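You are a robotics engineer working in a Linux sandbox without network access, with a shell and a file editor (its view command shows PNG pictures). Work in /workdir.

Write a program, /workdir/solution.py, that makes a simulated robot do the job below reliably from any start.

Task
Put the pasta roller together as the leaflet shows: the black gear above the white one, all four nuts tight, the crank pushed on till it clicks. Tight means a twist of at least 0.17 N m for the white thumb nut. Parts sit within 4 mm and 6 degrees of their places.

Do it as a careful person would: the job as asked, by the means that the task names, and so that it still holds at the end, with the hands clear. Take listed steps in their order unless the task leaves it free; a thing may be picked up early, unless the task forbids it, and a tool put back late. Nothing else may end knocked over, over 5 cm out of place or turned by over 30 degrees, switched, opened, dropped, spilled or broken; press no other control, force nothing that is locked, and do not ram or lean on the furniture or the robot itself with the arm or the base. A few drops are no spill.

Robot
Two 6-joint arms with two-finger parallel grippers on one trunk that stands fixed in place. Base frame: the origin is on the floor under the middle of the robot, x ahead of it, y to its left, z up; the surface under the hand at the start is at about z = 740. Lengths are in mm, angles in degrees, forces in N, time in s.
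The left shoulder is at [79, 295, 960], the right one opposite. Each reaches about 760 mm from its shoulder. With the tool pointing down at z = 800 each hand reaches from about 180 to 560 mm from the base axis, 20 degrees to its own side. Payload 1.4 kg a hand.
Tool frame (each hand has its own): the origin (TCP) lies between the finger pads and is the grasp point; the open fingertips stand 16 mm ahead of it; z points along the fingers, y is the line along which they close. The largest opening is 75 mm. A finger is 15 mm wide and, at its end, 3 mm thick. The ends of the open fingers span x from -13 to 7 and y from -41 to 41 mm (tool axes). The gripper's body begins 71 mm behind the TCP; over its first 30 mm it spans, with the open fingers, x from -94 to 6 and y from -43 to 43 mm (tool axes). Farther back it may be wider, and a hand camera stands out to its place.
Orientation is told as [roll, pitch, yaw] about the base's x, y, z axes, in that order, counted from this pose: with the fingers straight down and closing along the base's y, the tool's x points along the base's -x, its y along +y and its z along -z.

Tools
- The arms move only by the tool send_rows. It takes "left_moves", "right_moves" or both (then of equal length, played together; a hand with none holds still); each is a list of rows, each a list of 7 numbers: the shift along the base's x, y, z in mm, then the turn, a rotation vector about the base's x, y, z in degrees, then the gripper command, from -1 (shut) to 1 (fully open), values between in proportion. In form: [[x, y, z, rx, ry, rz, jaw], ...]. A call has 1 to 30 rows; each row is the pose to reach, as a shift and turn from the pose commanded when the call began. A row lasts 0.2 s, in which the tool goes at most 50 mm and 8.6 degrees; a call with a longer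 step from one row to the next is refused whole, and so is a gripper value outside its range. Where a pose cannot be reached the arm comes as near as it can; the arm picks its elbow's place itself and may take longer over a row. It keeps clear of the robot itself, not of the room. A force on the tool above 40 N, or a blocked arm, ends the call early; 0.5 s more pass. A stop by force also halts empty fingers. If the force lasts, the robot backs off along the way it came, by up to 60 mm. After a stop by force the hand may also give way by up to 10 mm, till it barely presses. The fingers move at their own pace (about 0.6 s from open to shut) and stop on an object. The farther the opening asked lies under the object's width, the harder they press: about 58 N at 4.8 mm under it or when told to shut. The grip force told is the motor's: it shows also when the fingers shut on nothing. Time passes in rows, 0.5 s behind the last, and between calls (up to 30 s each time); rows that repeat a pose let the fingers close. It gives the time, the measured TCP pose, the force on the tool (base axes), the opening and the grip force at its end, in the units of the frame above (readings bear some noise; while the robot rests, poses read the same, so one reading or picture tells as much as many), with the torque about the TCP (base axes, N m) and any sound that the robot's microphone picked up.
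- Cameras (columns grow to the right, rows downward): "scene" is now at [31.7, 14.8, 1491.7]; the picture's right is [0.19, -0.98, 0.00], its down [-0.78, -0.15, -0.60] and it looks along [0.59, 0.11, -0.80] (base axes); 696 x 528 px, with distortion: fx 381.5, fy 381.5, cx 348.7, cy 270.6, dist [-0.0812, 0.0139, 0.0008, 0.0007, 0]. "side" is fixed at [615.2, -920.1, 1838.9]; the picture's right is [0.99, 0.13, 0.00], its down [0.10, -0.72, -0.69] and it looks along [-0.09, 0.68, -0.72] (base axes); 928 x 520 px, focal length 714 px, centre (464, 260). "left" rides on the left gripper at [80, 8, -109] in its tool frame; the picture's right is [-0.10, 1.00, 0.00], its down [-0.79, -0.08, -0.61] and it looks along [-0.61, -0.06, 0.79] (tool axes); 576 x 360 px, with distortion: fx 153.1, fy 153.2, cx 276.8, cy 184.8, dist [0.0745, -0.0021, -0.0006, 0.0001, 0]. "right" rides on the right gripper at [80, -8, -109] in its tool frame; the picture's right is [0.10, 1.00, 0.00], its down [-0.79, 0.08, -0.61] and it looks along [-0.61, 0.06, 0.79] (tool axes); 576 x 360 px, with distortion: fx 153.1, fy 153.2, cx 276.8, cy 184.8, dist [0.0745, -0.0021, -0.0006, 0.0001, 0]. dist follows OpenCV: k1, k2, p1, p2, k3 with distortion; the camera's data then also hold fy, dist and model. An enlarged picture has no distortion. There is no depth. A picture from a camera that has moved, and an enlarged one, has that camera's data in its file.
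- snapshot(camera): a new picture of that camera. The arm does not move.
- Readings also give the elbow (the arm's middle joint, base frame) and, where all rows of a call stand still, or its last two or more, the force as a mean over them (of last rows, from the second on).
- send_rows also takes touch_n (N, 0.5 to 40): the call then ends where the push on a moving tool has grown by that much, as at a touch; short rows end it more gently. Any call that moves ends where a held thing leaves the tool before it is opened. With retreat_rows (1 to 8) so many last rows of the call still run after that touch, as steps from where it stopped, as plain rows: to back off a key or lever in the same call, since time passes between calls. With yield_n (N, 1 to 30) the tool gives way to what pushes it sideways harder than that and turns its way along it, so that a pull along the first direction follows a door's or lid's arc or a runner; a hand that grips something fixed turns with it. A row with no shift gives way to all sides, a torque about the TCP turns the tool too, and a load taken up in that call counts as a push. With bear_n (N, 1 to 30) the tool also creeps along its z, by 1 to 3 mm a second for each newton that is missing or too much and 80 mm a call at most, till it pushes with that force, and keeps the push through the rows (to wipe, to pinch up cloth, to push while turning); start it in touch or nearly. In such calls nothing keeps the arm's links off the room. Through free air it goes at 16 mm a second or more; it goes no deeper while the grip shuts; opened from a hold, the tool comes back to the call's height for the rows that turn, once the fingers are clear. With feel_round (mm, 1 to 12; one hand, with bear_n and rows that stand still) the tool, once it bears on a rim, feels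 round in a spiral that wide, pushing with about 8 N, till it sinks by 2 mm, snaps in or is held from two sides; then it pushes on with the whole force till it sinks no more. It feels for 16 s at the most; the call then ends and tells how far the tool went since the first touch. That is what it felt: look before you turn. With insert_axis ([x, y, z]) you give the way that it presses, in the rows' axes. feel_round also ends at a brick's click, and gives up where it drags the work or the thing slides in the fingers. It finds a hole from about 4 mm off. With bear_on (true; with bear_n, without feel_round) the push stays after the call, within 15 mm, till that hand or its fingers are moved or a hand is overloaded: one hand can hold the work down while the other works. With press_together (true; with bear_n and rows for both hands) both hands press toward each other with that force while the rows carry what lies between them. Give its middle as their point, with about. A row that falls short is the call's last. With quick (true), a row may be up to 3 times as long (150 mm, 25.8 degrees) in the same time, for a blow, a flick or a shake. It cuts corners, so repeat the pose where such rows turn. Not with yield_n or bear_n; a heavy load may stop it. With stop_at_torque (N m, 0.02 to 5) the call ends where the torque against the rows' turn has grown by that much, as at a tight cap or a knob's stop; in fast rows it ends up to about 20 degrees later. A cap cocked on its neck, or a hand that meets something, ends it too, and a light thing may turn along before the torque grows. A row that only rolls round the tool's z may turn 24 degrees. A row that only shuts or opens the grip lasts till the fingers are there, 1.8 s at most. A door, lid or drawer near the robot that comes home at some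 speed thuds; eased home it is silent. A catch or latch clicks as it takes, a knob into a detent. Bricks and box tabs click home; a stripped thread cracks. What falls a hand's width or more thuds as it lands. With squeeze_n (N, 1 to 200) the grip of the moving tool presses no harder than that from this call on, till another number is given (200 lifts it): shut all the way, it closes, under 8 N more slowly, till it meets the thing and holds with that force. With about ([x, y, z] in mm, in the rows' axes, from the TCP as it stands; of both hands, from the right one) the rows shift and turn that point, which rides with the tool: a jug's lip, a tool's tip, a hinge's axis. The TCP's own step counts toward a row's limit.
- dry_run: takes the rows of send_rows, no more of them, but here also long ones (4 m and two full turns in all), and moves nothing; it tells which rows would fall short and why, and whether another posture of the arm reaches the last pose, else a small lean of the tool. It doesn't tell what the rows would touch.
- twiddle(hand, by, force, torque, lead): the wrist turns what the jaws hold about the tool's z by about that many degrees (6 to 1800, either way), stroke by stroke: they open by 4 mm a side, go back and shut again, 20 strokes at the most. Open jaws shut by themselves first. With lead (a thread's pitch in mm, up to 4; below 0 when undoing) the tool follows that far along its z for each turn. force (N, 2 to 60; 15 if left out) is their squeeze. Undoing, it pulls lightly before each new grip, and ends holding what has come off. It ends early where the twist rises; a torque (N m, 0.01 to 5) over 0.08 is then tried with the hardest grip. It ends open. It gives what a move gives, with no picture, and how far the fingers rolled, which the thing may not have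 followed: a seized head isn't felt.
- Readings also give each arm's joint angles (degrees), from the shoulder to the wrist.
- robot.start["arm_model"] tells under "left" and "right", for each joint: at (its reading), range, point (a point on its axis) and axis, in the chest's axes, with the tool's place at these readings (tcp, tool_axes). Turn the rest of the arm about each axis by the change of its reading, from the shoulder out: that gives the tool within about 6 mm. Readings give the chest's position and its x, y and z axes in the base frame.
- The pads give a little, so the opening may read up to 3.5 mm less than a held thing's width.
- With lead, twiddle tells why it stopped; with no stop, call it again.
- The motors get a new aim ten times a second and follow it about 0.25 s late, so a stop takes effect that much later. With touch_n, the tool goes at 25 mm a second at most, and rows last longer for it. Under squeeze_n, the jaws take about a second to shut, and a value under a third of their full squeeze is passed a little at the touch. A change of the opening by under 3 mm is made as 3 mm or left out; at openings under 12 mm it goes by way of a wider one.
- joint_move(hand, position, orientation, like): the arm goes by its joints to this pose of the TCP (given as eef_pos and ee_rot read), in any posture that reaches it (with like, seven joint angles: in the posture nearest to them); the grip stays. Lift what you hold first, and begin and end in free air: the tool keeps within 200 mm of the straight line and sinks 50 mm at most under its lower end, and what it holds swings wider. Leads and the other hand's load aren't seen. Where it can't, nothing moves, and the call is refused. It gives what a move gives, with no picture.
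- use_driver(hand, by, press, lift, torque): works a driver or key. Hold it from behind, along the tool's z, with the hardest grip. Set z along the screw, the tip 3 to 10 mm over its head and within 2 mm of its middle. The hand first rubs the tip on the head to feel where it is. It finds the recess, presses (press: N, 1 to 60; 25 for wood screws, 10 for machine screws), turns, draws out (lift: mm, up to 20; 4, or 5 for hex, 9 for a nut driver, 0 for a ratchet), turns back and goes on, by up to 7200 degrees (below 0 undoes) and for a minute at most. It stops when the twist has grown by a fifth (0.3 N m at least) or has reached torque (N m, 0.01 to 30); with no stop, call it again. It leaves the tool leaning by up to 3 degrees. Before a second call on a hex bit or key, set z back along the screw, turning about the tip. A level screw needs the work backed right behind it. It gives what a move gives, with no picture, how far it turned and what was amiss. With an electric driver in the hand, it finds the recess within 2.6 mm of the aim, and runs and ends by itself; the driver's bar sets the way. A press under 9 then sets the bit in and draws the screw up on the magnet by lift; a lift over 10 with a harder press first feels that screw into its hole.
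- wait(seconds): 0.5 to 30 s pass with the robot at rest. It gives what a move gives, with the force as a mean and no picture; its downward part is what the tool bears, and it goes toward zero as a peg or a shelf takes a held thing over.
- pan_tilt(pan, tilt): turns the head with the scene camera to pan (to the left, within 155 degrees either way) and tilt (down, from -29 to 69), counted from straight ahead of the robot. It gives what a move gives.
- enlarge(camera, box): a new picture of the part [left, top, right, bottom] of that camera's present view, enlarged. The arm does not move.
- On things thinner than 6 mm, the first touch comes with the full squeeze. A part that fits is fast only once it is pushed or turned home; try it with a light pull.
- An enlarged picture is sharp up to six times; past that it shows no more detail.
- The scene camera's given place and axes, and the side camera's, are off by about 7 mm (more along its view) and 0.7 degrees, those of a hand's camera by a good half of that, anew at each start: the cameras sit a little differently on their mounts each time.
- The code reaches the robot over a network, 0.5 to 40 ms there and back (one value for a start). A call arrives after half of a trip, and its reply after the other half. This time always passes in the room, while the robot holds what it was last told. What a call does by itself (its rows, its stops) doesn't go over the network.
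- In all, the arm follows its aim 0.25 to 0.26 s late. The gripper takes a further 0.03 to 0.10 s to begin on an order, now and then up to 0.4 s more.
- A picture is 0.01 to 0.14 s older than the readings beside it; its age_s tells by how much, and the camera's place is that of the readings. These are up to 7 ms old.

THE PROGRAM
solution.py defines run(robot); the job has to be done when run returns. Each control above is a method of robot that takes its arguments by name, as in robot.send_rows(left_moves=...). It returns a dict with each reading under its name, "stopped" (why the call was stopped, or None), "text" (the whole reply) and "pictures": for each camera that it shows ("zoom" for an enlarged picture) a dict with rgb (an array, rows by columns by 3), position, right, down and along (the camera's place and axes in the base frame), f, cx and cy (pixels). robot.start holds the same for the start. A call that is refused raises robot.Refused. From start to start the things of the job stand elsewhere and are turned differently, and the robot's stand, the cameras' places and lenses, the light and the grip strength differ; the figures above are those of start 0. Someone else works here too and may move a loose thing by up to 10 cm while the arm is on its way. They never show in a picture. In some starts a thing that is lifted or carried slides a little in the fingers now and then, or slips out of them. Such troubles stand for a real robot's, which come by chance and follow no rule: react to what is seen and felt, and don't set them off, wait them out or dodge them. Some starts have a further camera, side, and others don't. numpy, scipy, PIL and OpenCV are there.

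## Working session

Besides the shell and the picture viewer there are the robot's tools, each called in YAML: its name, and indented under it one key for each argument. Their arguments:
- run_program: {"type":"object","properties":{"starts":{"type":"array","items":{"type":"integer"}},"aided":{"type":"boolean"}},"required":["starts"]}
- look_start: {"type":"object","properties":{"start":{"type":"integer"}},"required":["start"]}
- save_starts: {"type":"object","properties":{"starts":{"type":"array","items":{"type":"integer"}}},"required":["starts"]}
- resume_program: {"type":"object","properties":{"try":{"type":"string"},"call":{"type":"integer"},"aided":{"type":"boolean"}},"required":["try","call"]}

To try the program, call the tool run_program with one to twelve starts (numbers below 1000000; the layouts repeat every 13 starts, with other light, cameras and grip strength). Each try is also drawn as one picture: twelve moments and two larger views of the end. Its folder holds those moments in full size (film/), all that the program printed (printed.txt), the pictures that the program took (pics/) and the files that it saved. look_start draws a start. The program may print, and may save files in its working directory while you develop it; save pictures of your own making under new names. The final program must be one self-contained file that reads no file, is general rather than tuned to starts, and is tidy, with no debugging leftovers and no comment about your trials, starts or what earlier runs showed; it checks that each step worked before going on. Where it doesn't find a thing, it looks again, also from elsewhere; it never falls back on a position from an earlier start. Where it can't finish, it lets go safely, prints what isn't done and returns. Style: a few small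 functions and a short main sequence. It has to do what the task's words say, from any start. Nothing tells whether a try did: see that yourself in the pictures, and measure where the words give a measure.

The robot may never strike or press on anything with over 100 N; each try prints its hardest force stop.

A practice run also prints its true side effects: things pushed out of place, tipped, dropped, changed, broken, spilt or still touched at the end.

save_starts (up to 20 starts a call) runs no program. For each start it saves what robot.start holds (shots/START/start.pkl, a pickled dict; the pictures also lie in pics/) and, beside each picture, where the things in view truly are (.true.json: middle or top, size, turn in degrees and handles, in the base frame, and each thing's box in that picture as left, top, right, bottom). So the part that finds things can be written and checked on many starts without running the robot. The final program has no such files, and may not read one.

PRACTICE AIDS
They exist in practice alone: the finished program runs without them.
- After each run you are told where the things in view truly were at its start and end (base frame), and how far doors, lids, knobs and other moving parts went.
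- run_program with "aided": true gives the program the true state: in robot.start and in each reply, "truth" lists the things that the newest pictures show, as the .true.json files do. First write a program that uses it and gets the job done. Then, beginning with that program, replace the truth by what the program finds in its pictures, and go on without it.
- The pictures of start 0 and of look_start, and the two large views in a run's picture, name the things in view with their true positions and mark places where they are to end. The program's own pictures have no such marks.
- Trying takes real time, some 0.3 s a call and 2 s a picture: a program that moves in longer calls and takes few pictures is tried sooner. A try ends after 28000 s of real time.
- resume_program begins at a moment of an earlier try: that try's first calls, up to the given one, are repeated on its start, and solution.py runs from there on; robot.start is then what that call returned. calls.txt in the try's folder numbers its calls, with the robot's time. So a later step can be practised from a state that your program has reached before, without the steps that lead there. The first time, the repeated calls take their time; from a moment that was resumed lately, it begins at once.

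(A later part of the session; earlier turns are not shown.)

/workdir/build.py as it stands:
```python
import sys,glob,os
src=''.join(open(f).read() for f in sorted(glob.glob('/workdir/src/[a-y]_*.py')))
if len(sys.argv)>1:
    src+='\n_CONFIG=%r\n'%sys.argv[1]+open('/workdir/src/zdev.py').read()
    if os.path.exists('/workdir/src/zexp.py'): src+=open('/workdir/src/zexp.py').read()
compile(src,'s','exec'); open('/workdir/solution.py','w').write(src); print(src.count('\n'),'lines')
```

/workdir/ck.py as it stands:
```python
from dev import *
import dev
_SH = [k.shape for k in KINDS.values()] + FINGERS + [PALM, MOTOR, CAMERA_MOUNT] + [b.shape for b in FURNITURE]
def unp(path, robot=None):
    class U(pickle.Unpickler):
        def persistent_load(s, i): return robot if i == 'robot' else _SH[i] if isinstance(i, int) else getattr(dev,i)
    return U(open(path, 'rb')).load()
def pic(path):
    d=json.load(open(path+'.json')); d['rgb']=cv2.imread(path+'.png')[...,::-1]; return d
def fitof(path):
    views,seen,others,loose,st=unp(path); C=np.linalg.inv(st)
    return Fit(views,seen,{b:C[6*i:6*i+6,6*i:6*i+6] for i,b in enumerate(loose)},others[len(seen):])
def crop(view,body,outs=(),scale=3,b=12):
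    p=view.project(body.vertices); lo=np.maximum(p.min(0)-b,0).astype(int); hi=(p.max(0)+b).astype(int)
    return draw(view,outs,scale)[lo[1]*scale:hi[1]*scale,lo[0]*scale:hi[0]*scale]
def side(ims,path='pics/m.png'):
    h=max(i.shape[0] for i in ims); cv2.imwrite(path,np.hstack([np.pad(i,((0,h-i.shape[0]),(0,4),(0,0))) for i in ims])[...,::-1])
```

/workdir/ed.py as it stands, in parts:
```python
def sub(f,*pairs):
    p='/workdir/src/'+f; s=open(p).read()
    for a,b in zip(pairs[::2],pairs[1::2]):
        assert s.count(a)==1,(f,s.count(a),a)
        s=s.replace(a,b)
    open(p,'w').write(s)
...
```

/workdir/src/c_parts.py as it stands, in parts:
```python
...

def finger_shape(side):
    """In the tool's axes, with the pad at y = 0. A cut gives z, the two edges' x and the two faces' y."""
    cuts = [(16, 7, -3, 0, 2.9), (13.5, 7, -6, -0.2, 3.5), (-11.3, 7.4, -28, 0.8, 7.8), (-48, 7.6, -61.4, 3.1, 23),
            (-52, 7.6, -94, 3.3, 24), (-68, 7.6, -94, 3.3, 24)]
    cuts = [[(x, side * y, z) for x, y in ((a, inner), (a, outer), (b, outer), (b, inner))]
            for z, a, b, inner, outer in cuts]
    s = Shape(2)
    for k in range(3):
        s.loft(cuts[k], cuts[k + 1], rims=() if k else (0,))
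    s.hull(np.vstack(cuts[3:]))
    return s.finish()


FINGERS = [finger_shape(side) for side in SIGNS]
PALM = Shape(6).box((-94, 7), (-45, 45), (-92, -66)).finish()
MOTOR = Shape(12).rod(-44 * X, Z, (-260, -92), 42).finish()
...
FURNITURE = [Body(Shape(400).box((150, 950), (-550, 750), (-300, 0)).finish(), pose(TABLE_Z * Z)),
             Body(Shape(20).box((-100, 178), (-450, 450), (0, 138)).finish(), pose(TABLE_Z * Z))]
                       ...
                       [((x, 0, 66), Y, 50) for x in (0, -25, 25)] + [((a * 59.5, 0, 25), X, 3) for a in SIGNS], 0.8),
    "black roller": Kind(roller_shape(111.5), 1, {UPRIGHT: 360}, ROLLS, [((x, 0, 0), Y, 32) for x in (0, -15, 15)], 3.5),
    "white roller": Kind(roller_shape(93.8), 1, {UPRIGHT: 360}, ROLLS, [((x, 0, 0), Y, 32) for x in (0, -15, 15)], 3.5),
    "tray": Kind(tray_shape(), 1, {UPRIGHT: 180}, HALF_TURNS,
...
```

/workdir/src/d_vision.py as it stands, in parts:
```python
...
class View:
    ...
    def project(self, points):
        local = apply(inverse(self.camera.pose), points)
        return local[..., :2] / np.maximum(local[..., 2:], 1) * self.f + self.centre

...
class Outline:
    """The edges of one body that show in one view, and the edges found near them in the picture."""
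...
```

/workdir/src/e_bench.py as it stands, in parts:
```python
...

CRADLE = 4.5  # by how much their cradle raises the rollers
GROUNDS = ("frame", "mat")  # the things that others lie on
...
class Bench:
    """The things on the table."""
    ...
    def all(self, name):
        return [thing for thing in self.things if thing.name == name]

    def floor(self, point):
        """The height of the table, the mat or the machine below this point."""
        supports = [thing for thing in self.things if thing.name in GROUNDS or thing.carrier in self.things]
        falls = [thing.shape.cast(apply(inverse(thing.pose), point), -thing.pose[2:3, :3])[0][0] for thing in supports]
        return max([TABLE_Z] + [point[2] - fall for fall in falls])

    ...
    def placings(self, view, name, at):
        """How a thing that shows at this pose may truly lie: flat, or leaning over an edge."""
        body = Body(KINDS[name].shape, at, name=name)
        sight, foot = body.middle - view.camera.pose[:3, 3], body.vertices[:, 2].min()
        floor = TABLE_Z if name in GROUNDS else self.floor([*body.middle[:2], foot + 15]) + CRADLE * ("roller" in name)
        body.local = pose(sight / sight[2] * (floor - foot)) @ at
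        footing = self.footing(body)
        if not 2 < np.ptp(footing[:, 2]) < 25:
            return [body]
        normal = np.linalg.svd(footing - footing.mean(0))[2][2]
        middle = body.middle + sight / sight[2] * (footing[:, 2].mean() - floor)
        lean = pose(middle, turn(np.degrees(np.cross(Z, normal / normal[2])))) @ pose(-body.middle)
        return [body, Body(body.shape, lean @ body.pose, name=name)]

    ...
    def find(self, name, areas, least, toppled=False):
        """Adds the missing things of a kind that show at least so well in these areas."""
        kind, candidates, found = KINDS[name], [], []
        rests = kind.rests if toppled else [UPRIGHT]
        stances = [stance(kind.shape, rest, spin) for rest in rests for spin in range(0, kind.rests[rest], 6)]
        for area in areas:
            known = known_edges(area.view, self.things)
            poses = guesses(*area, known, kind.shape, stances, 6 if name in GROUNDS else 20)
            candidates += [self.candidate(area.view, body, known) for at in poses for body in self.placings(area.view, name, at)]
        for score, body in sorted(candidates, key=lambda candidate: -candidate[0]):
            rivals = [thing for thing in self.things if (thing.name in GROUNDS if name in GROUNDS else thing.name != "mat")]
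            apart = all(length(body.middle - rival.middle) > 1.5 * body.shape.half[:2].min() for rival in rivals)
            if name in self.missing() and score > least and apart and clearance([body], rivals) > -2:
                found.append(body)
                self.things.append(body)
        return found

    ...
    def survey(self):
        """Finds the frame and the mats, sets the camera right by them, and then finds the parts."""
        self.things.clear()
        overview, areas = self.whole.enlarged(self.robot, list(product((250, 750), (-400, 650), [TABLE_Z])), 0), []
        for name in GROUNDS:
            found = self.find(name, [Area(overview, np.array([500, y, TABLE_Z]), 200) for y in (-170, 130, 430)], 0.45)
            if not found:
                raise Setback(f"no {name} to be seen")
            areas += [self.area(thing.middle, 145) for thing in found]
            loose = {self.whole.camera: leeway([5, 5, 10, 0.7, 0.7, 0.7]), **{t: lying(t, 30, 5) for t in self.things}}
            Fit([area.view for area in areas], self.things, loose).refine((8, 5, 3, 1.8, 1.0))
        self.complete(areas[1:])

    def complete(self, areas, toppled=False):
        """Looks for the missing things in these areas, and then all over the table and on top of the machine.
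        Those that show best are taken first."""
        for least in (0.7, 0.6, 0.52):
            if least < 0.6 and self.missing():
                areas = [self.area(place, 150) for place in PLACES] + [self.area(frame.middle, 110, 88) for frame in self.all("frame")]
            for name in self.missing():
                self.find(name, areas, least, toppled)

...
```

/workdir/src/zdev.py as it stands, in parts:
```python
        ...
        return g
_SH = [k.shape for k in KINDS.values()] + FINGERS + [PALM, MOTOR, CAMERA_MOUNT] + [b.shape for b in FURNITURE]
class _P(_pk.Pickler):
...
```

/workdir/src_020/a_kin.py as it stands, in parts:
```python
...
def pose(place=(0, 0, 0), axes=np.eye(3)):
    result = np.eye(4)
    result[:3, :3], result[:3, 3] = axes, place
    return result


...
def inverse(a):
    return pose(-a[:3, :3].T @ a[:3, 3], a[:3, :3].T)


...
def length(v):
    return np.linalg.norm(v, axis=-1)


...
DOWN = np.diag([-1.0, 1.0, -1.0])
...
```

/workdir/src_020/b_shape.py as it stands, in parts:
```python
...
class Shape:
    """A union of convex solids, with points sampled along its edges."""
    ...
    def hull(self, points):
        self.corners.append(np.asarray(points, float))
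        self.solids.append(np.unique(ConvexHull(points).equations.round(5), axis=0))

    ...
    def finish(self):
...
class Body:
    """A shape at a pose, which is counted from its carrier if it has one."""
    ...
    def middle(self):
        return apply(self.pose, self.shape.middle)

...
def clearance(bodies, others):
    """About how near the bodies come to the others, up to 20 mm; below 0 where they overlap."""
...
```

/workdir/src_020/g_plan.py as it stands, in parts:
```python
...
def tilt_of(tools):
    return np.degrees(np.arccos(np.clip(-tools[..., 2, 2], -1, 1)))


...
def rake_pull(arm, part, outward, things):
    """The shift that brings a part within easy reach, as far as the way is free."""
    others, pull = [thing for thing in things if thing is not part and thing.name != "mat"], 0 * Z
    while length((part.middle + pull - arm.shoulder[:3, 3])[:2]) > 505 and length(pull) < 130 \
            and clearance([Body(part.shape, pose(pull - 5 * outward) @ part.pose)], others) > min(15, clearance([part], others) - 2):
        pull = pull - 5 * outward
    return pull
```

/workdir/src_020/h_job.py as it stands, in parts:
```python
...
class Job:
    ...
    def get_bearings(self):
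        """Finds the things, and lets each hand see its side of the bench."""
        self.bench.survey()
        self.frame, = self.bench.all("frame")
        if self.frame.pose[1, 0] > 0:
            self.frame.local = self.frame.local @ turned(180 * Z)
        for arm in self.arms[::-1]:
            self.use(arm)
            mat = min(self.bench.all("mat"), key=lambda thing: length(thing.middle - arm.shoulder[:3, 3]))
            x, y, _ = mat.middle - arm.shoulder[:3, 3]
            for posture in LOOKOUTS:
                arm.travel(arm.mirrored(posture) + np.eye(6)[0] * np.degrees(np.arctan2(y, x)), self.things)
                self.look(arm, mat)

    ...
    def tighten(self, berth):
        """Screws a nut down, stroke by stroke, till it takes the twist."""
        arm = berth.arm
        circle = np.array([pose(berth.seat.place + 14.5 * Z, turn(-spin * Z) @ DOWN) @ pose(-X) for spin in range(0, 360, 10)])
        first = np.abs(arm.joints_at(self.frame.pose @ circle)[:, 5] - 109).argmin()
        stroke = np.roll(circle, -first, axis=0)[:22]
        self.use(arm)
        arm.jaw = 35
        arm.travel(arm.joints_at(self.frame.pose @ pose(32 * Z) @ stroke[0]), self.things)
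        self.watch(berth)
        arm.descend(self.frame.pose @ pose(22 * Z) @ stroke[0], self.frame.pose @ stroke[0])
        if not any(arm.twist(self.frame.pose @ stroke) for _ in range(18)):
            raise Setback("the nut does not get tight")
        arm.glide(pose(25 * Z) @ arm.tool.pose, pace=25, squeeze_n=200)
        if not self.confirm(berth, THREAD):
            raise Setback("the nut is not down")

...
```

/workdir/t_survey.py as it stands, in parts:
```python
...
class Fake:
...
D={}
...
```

```bash
cd /workdir && cat > t_tr2.py <<'E'
from t_survey import *
def comp(self,areas,*a): self.areas=areas
Bench.complete=comp
ims=[]
for n,k in ((10,'black roller'),(15,'black roller'),(7,'white roller')):
    S.clear(); b=Bench(Fake(D[n])); b.survey(); b.find(k,b.areas,0.5)
    s,x,v=max(S[k],key=lambda c:c[0]); print(n,s,x.middle)
    ims.append(np.ascontiguousarray(np.rot90(crop(v,x,[Outline(v,x,b.things)],3))))
side(ims)
E
python t_tr2.py
```

```text
10 0.5788039984277673 [485.18 414.95 769.48]
15 0.6140697540988065 [496.36 405.97 769.48]
7 0.6212413800785079 [435.15 400.51 769.49]
```

View /workdir/pics/m.png

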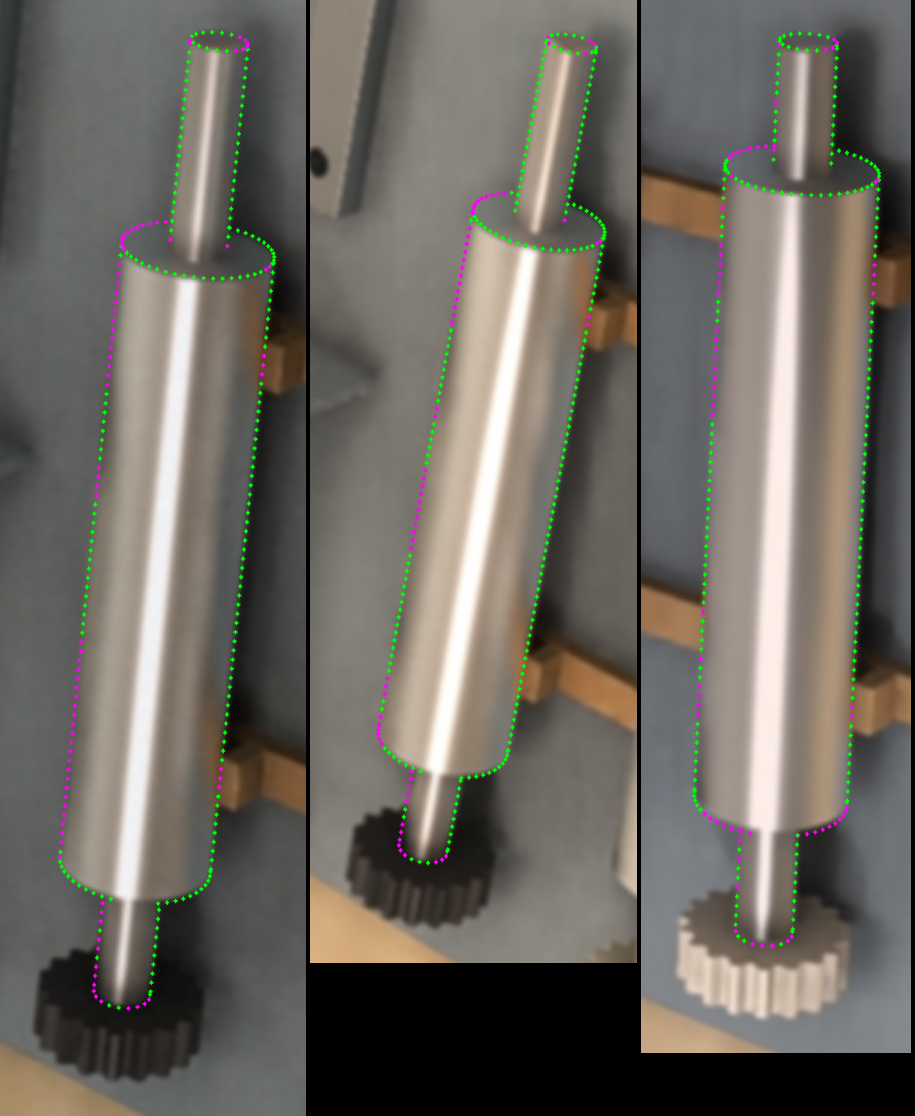

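```bash
cd /workdir && cat t_false.py t_cr.py t_plan.py; cat mock.py | head -120
```

```text
from ck import *
for s,p in ((7,286),(11,284)):
    job,_=unp(f'runs/017_start{s}/ck18.pkl'); b=job.bench
    v=View(pic(f'runs/017_start{s}/pics/{p}_zoom'),b.whole.camera)
    S=[]; old=Bench.candidate
    def cand(self,*a):
        r=old(self,*a); r[1].sc=r[0]; return r
    Bench.candidate=cand
    for name in ('nut','block','bridge','crank','feed table','tray','white roller'):
        for h in (4,88):
            Bench.missing=lambda s:[name]; t=time.time()
            F=b.find(name,[Area(v,np.r_[job.frame.middle[:2],740+h],145)],0.3,True)
            print(s,name,h,'%.0fs'%(time.time()-t),[(round(f.sc,2),*f.middle.round().astype(int).tolist()) for f in F[:3]])
            for f in F: b.things.remove(f)
    Bench.candidate=old
from t_survey import *
s=Shape(2)
for a in SIGNS:
    s.box((a*39,a*51),(-52,52),(-20.5,-15.5))
    for b in SIGNS: s.box((a*39,a*51),(b*30,b*40),(-15.5,-5))
s.finish()
job,_=unp('runs/020_start25/ck1.pkl'); b=job.bench
C=[Body(s,r.pose) for r in b.all('white roller')+b.all('black roller')]
f=fitof('runs/020_start25/v/346_bridge.pkl'); f.seek(); v=f.views[0]
mat0=max(b.all('mat'),key=lambda m:m.middle[1]); mat=[m for m in f.seen if m.name=='mat'][0]
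C1=[Body(s,mat.pose@inverse(mat0.pose)@c.pose) for c in C]
for c in C: print(difference(mat0.pose,c.pose))
ims=[draw(v,outlines(v,C1,C1),2)[150:500,:700]]

def scenes(n,cam): return [View(P,cam) for P in (pic(p[:-4]) for p in sorted(glob.glob(f'runs/020_start{n}/pics/*zoom.png'))) if P['position'][2]>1400]
C=[Body(s,r.pose) for r in b.all('white roller')+b.all('black roller')]
job,_=unp('runs/020_start29/ck1.pkl'); b=job.bench
t=Body(KINDS['tray'].shape,pose((610,-116,748),turn(89*Z)),name='tray'); V=[v for v in scenes(29,b.whole.camera) if v.shows(t.vertices).all()]
for v in V[:5]:
    print(v.f,Fit([v],[t],{t:lying(t,3,2)}).seek().score())
    ims+=[np.vstack([crop(v,t,[],3),crop(v,t,outlines(v,[t],[]),3)])]
side(ims[:4])
from lay import *
arms=[FA("left",1),FA("right",-1)]
for n in map(int,sys.argv[1:]):
    T=layout(n); F=[t for t in T if t.name=='frame'][0]; F.local=WORK_PLACE; print('start',n)
    for seat in SEATS:
        goals=[F.pose@pose(seat.place)@turned(tw) for tw in KINDS[seat.name].twins]; t=time.time()
        p=min((x for x in T if x.name==seat.name and not x.carrier),key=lambda x:x.middle[0])
        for k in range(3):
            if m:=direct_move(arms,p,goals,T,F.pose[:3,:3]@seat.axes@(seat.depth*Z)): print(' ',seat.name,*show(m),'%.1fs'%(time.time()-t)); p.local=m.goal; p.put_on(F); break
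            if m:=handier_move(arms,p,goals,T,F.pose[:3,:3]@seat.axes@(seat.depth*Z)): print('   stage',*show(m)); p.local=m.goal
            else:
                a=arms[int(p.middle[1]<0)]; tool,o=rake_pose(a,p); print('   rake',tilt_of(tool)); p.local=pose(-o*(length((p.middle-a.shoulder[:3,3])[:2])-505))@p.local
"""python mock.py LAYOUT [fail-rate]: runs the tidy program against an ideal robot, without vision."""
from lay import *
import dev,random,copy
n=int(sys.argv[1]); rate=float(sys.argv[2]) if len(sys.argv)>2 else 0; random.seed(n)
class R:
    class Refused(Exception): pass
    def __init__(s):
        s.start=pickle.load(open(f'shots/{n}/start.pkl','rb')); s.T={h:rd(s.start,h) for h in ('left','right')}; s.w={'left':75,'right':75}; s.t=0; s.n=0; s.k=0; s.pics=0
    def r(s,dt,stopped=None,text='',m=0):
        s.t+=dt; s.n+=1; d=dict(stopped=stopped,text=text,pictures={'scene':s.start['pictures']['scene'],'zoom':s.start['pictures']['left']})
        for h,T in s.T.items():
            d.update({h+'_eef_pos':T[:3,3].tolist(),h+'_ee_rot':Rotation.from_matrix(T[:3,:3]@DOWN).as_euler('xyz',degrees=True).tolist(),h+'_grip_width':s.w[h],h+'_moment':[0,0,m],h+'_contact_force':[0,0,0]})
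        return d
    def send_rows(s,**k):
        h='left' if 'left_moves' in k else 'right'; rows=np.array(k[h+'_moves']); assert len(rows)<=30 and abs(rows[:,6]).max()<=1
        P=[pose()]+[pose(r[:3],turn(r[3:6])) for r in rows]; f=3 if k.get('quick') else 1
        for a,b in zip(P,P[1:]): d=difference(a,b); assert length(d[:3])<=50*f and length(d[3:])<=8.6*f,d
        s.T[h]=pose(s.T[h][:3,3]+rows[-1,:3],P[-1][:3,:3]@s.T[h][:3,:3]); w=(rows[-1,6]+1)*37.5
        s.w[h]=w if w>0.01 else s.want
        s.k+='stop_at_torque' in k
        if 'stop_at_torque' in k and s.k%11==0: return s.r(3,'torque')
        return s.r(.2*len(rows)+.5,'random' if random.random()<rate else None,'heard: snap\n' if random.random()<.3 else '',0.5*(s.k%11==0 and s.k>0))
    def wait(s,seconds): return s.r(seconds)
    def joint_move(s,**k): return s.r(.7)
    def pan_tilt(s,**k): return s.r(1)
    def snapshot(s,**k): return s.r(0)
    def enlarge(s,**k): s.pics+=1; return s.r(0)
r=R(); dev.log=lambda *a:0
dev.STIFFNESS*=1e4; dev.TRAIL*=1e-3; dev.PLAY*=0
def init(s,views,seen,loose,others=()):
    assert all(isinstance(v,View) for v in views); s.loose=list(loose); s.priors=[b.local for b in loose]; s.hessian=block_diag(*[np.linalg.inv(x) for x in loose.values()])+np.eye(6*len(loose)); s.outlines=[]
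Fit.__init__=init; Fit.seek=lambda s,*a:s; Fit.refine=lambda s,*a:s; Fit.score=lambda s,*a:0.1 if random.random()<rate else .9
Bench.survey=lambda s:s.things.extend(layout(n))
Bench.review=lambda s,*a:None
_t=Job.take
def take(s,m): r.want=m.grip.width; _t(s,m)
Job.take=take
_i=Setback.__init__
Setback.__init__=lambda s,*a:(print('  SB',*a) if a[0]!='torque' else 0) or None
if hasattr(dev,'run'): dev.run(r)
else:
    job=Job(r)
    for k,st in enumerate(steps(job)): t=time.time(); st(); print(k,r.n,'%.0fs cpu %.0f;'%(r.t,time.time()-t),end=' ')
print('calls',r.n,'pics',r.pics,'time %.0f'%r.t)
```

```bash
cd /workdir && python - <<'E'
from ed import *
sub('c_parts.py','''def finger_shape(side):''','''def cradle_shape():
    """The bars and chocks that a roller lies on, in the roller's axes."""
    s = Shape(3)
    for xs in ((-51, -39), (39, 51)):
        for ys, top in (((-35, 35), -15.5), ((-21, -15), -5), ((15, 21), -5)):
            s.hull(list(product(xs, ys, (-20.5, top))))
    return s.finish()


def finger_shape(side):''','''PALM = Shape''','''CRADLE = cradle_shape()
PALM = Shape''')
sub('e_bench.py','CRADLE = 4.5  # by how much their cradle raises the rollers','CRADLED = 4.5  # by how much their cradles raise the rollers','+ CRADLE * (','+ CRADLED * (',
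'''    def floor(self''','''    def nearest(self, name, point):
        return min(self.all(name), key=lambda thing: length(thing.middle - point))

    def floor(self''',
'''            rivals = [thing for thing in self.things if (thing.name in GROUNDS if name in GROUNDS else thing.name != "mat")]
''','''            rivals = [thing for thing in self.things if (thing.name in GROUNDS if name in GROUNDS else thing.name not in ("mat", "cradle"))]
''',
'''        self.complete(areas[1:])
''','''        self.complete(areas[1:])
        for roller in self.all("white roller") + self.all("black roller"):
            mat = self.nearest("mat", roller.middle)
            self.things.append(Body(CRADLE, inverse(mat.pose) @ roller.pose, mat, "cradle"))
''')
sub('h_job.py','''min(self.bench.all("mat"), key=lambda thing: length(thing.middle - arm.shoulder[:3, 3]))''','''self.bench.nearest("mat", arm.shoulder[:3, 3])''')
sub('zdev.py','[b.shape for b in FURNITURE]','[b.shape for b in FURNITURE] + [CRADLE]')
E
sed -i 's/\[b.shape for b in FURNITURE\]/[b.shape for b in FURNITURE] + [CRADLE]/' ck.py; cat lay.py; python - <<'E'
import sys; sys.argv=['x']
from t_survey import *
ims=[]
for n in (10,7):
    b=Bench(Fake(D[n]))
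    with suppress(Setback): b.survey()
    v=S['white roller'][np.argmax([c[0] for c in S['white roller']])][2]
    R=[max(S[k],key=lambda c:c[0])[1] for k in ('white roller','black roller')]
    im=cv2.resize(v.image.astype(np.uint8),None,fx=3,fy=3,interpolation=cv2.INTER_CUBIC)
    P=np.vstack([v.project(Body(CRADLE,r.pose).vertices) for r in R])*3+1
    for p in P: cv2.circle(im,tuple(p.astype(int)),2,(0,255,0),-1)
    lo=(P.min(0)-60).astype(int); hi=(P.max(0)+60).astype(int); ims.append(im[lo[1]:hi[1],lo[0]:hi[0]])
side(ims)
E
```

```text
from ck import *
class FA(Arm):
    def __init__(s,name,side): s.name=name; s.side=side; s.shoulder=pose((60,300*side,960)); s.errors=np.zeros(24)
def _mats():
    job,_=unp('/workdir/runs/012_start0/ck1.pkl'); out=[]
    for m in job.bench.all('mat'):
        ref=job.bench.all('white roller' if m.middle[1]>0 else 'tray')[0]
        P=ref.pose
        if ref.name=='tray' and P[1,0]>0: P=P@turned(180*Z)
        out.append((ref.name,'mat',inverse(P)@m.pose))
        if ref.name=='tray': out.append(('tray','crank',inverse(P)@job.bench.all('crank')[0].pose))
    return out
_M=_mats()
def layout(n):
    T=start_truth(n)
    for ref,name,loc in _M: T.append(Body(KINDS[name].shape,[t for t in T if t.name==ref][0].pose@loc,name=name))
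    return T
def show(m): return m and (m.arm.name,m.grip.width,m.grip.tool[:3,3].round(),m.grip.tool[:3,2],m.arm.joints_at(m.part.pose@m.grip.tool).round(),m.goal[:3,3].round(),m.arm.joints_at(m.goal@m.grip.tool).round())
```

View /workdir/pics/m.png

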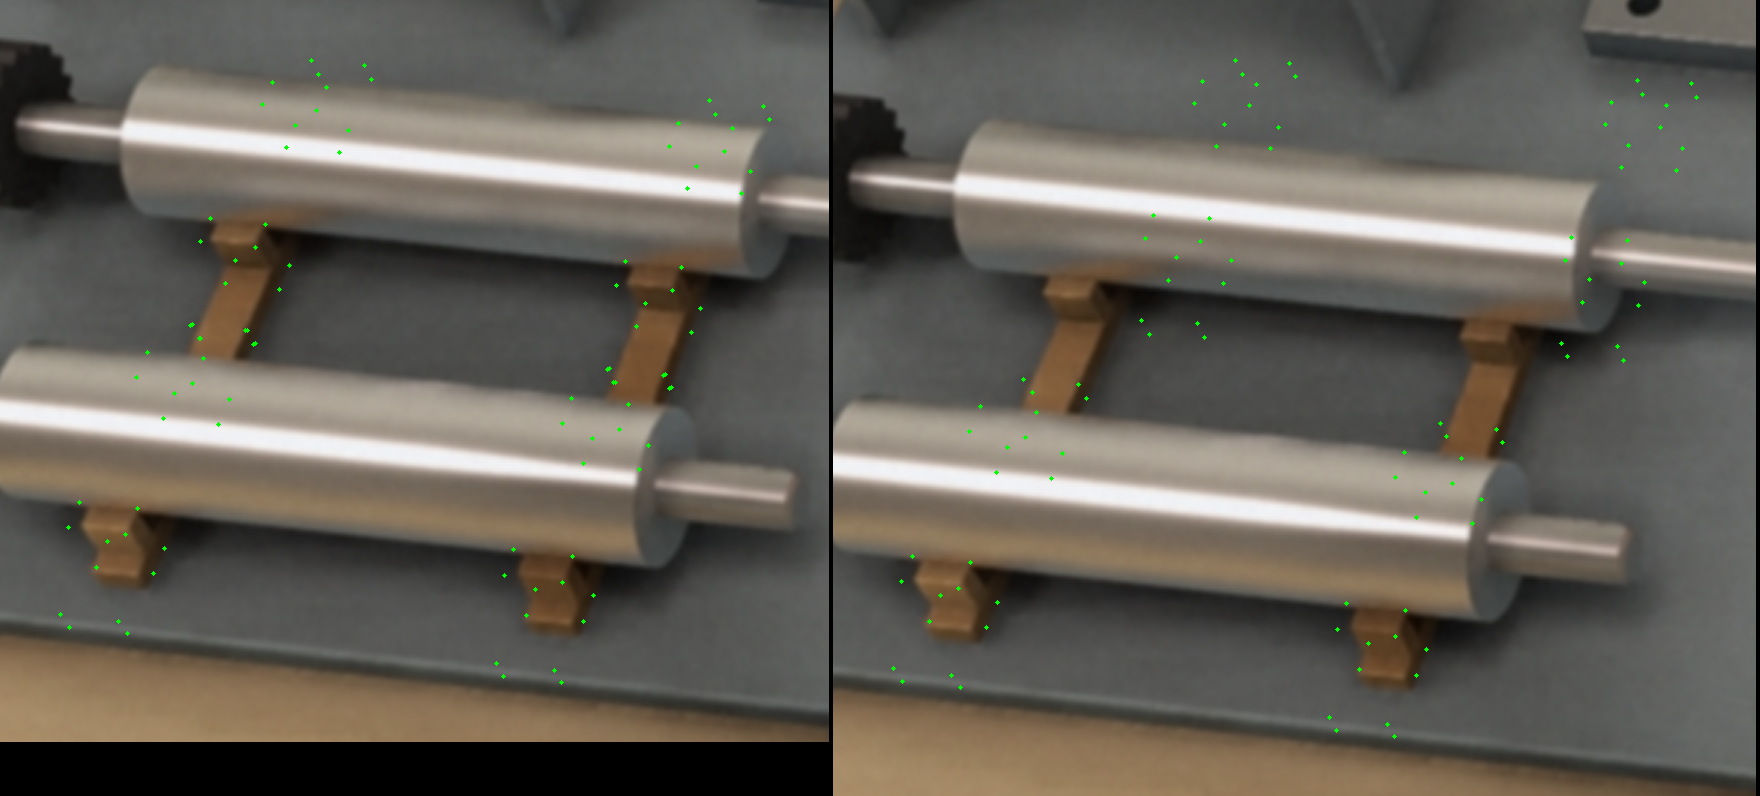

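```bash
cd /workdir && python - <<'E'
from ed import *
sub('c_parts.py','((-35, 35), -15.5), ((-21, -15), -5), ((15, 21), -5)','((-27, 27), -15.5), ((-20, -15), -7), ((15, 20), -7)')
sub('e_bench.py','(0.7, 0.6, 0.52)','(0.68, 0.57, 0.5)','if least < 0.6 and','if least < 0.55 and')
s=open('lay.py').read()
s=s.replace("    return T\n","""    mat=max((t for t in T if t.name=='mat'),key=lambda m:m.middle[1])
    T+=[Body(CRADLE,inverse(mat.pose)@r.pose,mat,'cradle') for r in T if 'roller' in r.name]
    return T
""")
open('lay.py','w').write(s)
s=open('t_plan.py').read()
s=s.replace("print('   rake',tilt_of(tool)); p.local=pose(-o*(length((p.middle-a.shoulder[:3,3])[:2])-505))@p.local","pull=rake_pull(a,p,o,T); p.local=pose(pull)@p.local; print('   rake',tilt_of(tool),length(pull),length((p.middle-a.shoulder[:3,3])[:2]),clearance([p],[t for t in T if t.name=='cradle']))")
open('t_plan.py','w').write(s)
E
(python t_plan.py 0 1 2 3 4 5 6 > /tmp/p0.txt 2>&1 & python t_plan.py 7 8 9 10 11 12 > /tmp/p1.txt 2>&1; wait); cat /tmp/p0.txt /tmp/p1.txt | grep -A2 -E "rake|start|Error" | grep -vE "tray|feed|nut|^--" | sed -e 's/  */ /g' | cut -c1-150
```

```text
start 0
 stage right 2 [54. -3. 23.] [ 0. 0.41 -0.91] [ 13. 64. 56. 37. -6. -14.] [ 290. -100. 740.] [ 34. 34. 113. 31. 24. 85.]
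 rake 38.00000000000001 104.99999999999999 503.29489342120894 15.749774713671087
 bridge left 18 [ 0. 20. 18.] [ 0. 0. -1.] [ 3. 65. 54. 61. -0. -91.] [335. 5. 855.] [-45. 36. 82. 62. -0. 45.] 0.7s
 stage right 23.5 [ 0. -0. 22.] [-0. 0. -1.] [ 7. 52. 78. 50. -0. 81.] [ 290. -100. 740.] [ 49. 29. 123. 28. -0. 71.]
start 1
 stage right 46 [ 1. -1. 25.] [-0.1 0.1 -0.99] [ 14. 73. 39. 62. 5. -101.] [ 290. -100. 740.] [ 36. 38. 108. 39. 7. -6.]
 rake 38.00000000000001 100.0 503.0159043211258 20
 bridge left 18 [ 0. 20. 18.] [ 0. 0. -1.] [ 4. 64. 55. 61. -0. -94.] [335. 5. 855.] [-45. 36. 82. 62. -0. 45.] 0.7s
 stage right 23.5 [ 0. -0. 22.] [-0. 0. -1.] [ 23. 57. 70. 54. -0. -109.] [ 290. -100. 740.] [ 49. 29. 123. 28. 0. 71.]
start 2
 stage right 46 [ 1. -1. 25.] [-0.1 0.1 -0.99] [ 12. 71. 42. 60. 5. -102.] [ 290. -100. 740.] [ 36. 38. 108. 39. 7. -6.]
 rake 34.00000000000001 85.0 504.1308167175995 20
 bridge left 18 [ 0. 20. 18.] [ 0. 0. -1.] [ 1. 65. 54. 61. -0. -93.] [335. 5. 855.] [-45. 36. 82. 62. -0. 45.] 0.7s
 stage right 23.5 [ 0. 0. 22.] [-0. -0. -1.] [30. 60. 63. 57. -0. 90.] [ 290. -100. 740.] [ 49. 26. 129. 25. -0. 101.]
start 3
 stage right 2 [54. -3. 23.] [ 0. 0.41 -0.91] [ 15. 64. 55. 37. -6. -14.] [ 290. -100. 740.] [ 34. 34. 113. 31. 24. 85.]
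 rake 34.00000000000001 85.00000000000003 503.54403118196853 20
 bridge left 18 [ 0. 20. 18.] [ 0. 0. -1.] [ -2. 64. 55. 61. -0. -94.] [335. 5. 855.] [-45. 36. 82. 62. -0. 45.] 0.7s
 stage right 23.5 [ 0. -0. 22.] [-0. 0. -1.] [ 9. 52. 78. 50. -0. 81.] [ 290. -100. 740.] [ 49. 29. 123. 28. -0. 71.]
start 4
 stage right 46 [ 1. -1. 25.] [-0.1 0.1 -0.99] [ 13. 67. 49. 56. 4. -105.] [ 310. -210. 740.] [ 30. 30. 122. 36. -2. 60.]
 rake 38.00000000000001 104.99999999999997 500.8508596037231 15.400418419162207
 bridge left 18 [ 0. 20. 18.] [ 0. 0. -1.] [ 2. 64. 56. 60. -0. -93.] [335. 5. 855.] [-45. 36. 82. 62. -0. 45.] 0.7s
 stage right 23.5 [ 0. -0. 22.] [-0. 0. -1.] [17. 51. 80. 49. -0. 72.] [ 290. -100. 740.] [ 49. 29. 123. 28. -0. 71.]
start 5
 stage right 46 [ 1. -1. 25.] [-0.1 0.1 -0.99] [ 12. 75. 35. 64. 5. -101.] [ 290. -100. 740.] [ 36. 38. 108. 39. 7. -6.]
 rake 38.00000000000001 100.0 503.94100884976694 18.744666952995118
 bridge left 18 [ 0. 20. 18.] [ 0. 0. -1.] [ 2. 65. 55. 61. -0. -94.] [335. 5. 855.] [-45. 36. 82. 62. -0. 45.] 0.7s
 stage right 23.5 [ 0. -0. 22.] [-0. 0. -1.] [ 21. 57. 68. 55. -0. -109.] [ 290. -100. 740.] [ 49. 29. 123. 28. 0. 71.]
start 6
 stage right 46 [ 1. -1. 25.] [-0.1 0.1 -0.99] [ 12. 71. 42. 60. 5. -102.] [ 290. -100. 740.] [ 36. 38. 108. 39. 7. -6.]
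 rake 34.00000000000001 90.0 500.72299607446126 20
 bridge left 18 [ 0. -20. 18.] [ 0. 0. -1.] [ 6. 65. 55. 61. -0. 86.] [335. 5. 855.] [-45. 36. 82. 62. -0. 45.] 0.6s
 stage right 23.5 [ 0. 0. 22.] [-0. -0. -1.] [30. 60. 63. 57. -0. 90.] [ 290. -100. 740.] [ 49. 26. 129. 25. -0. 101.]
start 7
 stage right 46 [ 1. -1. 25.] [-0.1 0.1 -0.99] [ 12. 69. 47. 58. 5. -100.] [ 290. -100. 740.] [ 36. 38. 108. 39. 7. -6.]
 rake 38.00000000000001 100.00000000000004 503.73386587388677 20
 bridge left 18 [ 0. -20. 18.] [ 0. 0. -1.] [ 7. 65. 53. 61. -0. 89.] [335. 5. 855.] [-45. 36. 82. 62. -0. 45.] 0.7s
 stage right 23.5 [ 0. -0. 22.] [-0. 0. -1.] [ 20. 54. 74. 52. -0. -108.] [ 290. -100. 740.] [ 49. 29. 123. 28. 0. 71.]
start 8
 stage right 46 [ 1. -1. 25.] [-0.1 0.1 -0.99] [ 12. 72. 40. 61. 5. -102.] [ 290. -100. 740.] [ 36. 38. 108. 39. 7. -6.]
 rake 38.00000000000001 100.0 503.0159043211258 20
 bridge left 18 [ 0. 20. 18.] [ 0. 0. -1.] [ 4. 64. 55. 61. -0. -94.] [335. 5. 855.] [-45. 36. 82. 62. -0. 45.] 0.6s
 stage right 23.5 [ 0. 0. 22.] [-0. -0. -1.] [30. 60. 62. 57. -0. 90.] [ 290. -100. 740.] [ 49. 26. 129. 25. -0. 101.]
start 9
 stage right 46 [ 1. -1. 25.] [-0.1 0.1 -0.99] [ 13. 68. 49. 56. 4. -103.] [ 290. -100. 740.] [ 36. 38. 108. 39. 7. -6.]
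 rake 38.00000000000001 95.0 503.7955934702089 20
 bridge left 18 [ 0. 20. 18.] [ 0. 0. -1.] [ 3. 65. 54. 61. -0. -93.] [335. 5. 855.] [-45. 36. 82. 62. -0. 45.] 0.7s
 stage right 23.5 [ 0. -0. 22.] [-0. 0. -1.] [17. 51. 80. 49. -0. 73.] [ 290. -100. 740.] [ 49. 29. 123. 28. -0. 71.]
start 10
 stage right 46 [21. -1. 25.] [-0.1 0.1 -0.99] [ 11. 67. 50. 56. 4. -107.] [ 310. -210. 740.] [ 37. 26. 130. 31. -5. 82.]
 rake 34.00000000000001 89.99999999999999 504.34529067506776 20
 bridge left 18 [ 0. -20. 18.] [ 0. 0. -1.] [ 8. 66. 52. 62. -0. 85.] [335. 5. 855.] [-45. 36. 82. 62. -0. 45.] 0.7s
 stage right 23.5 [ 0. -0. 22.] [-0. 0. -1.] [ 9. 48. 85. 46. -0. 75.] [ 290. -100. 740.] [ 49. 29. 123. 28. -0. 71.]
start 11
 stage right 46 [ 1. -1. 25.] [-0.1 0.1 -0.99] [ 13. 74. 36. 63. 5. -102.] [ 290. -100. 740.] [ 36. 38. 108. 39. 7. -6.]
 rake 34.0 94.99999999999999 501.89104285716246 20
 bridge left 18 [ 0. 20. 18.] [ 0. 0. -1.] [ 3. 64. 56. 60. -0. -94.] [335. 5. 855.] [-45. 36. 82. 62. -0. 45.] 0.7s
 stage right 23.5 [ 0. 0. 22.] [-0. -0. -1.] [31. 61. 60. 58. -0. 90.] [ 290. -100. 740.] [ 49. 26. 129. 25. -0. 101.]
start 12
 stage right 2 [54. -3. 23.] [ 0. 0.41 -0.91] [ 13. 64. 55. 38. -6. -13.] [ 290. -100. 740.] [ 34. 34. 113. 31. 24. 85.]
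 rake 42.00000000000001 99.99999999999997 520.5447429092286 19.921872095380905
 bridge left 18 [ 0. 20. 18.] [ 0. 0. -1.] [ 3. 71. 41. 67. -0. -92.] [335. 5. 855.] [-45. 36. 82. 62. -0. 45.] 0.8s
 stage right 23.5 [ 0. -0. 22.] [-0. 0. -1.] [ 8. 53. 77. 50. -0. 81.] [ 290. -100. 740.] [ 49. 29. 123. 28. -0. 71.]
```

```bash
cd /workdir && python - <<'E'
from ed import *
sub('h_job.py',' @ DOWN) @ pose(-X) for spin',' @ DOWN) for spin')
E
timeout 500 python mock.py 4 | tail -3; python t_survey.py s 10 15 | cut -c1-200; python build.py '{"fits":1}'; rm -rf src_021; cp -r src src_021; df -h /workdir | tail -1
```

```text
calls 640 pics 80 time 1014
10 54s | fra 68/39#6 M[22, 10] mat 78/59#11 fee 73/51#2 bla 57/45#2 whi 66/43#6 tra 84/44#0 cra 74/41#0 bri 82/45#1 blo 64/37#3 nut 85/45#3
15 49s | fra 73/37#6 M[21, 7] mat 78/62#11 fee 68/58#1 bla 61/40#0 whi 72/38#0 tra 74/34#0 cra 76/43#0 bri 75/48#1 blo 65/45#3 nut 84/48#3
1753 lines
/dev/vda        252G   16G   66G  20% /
```

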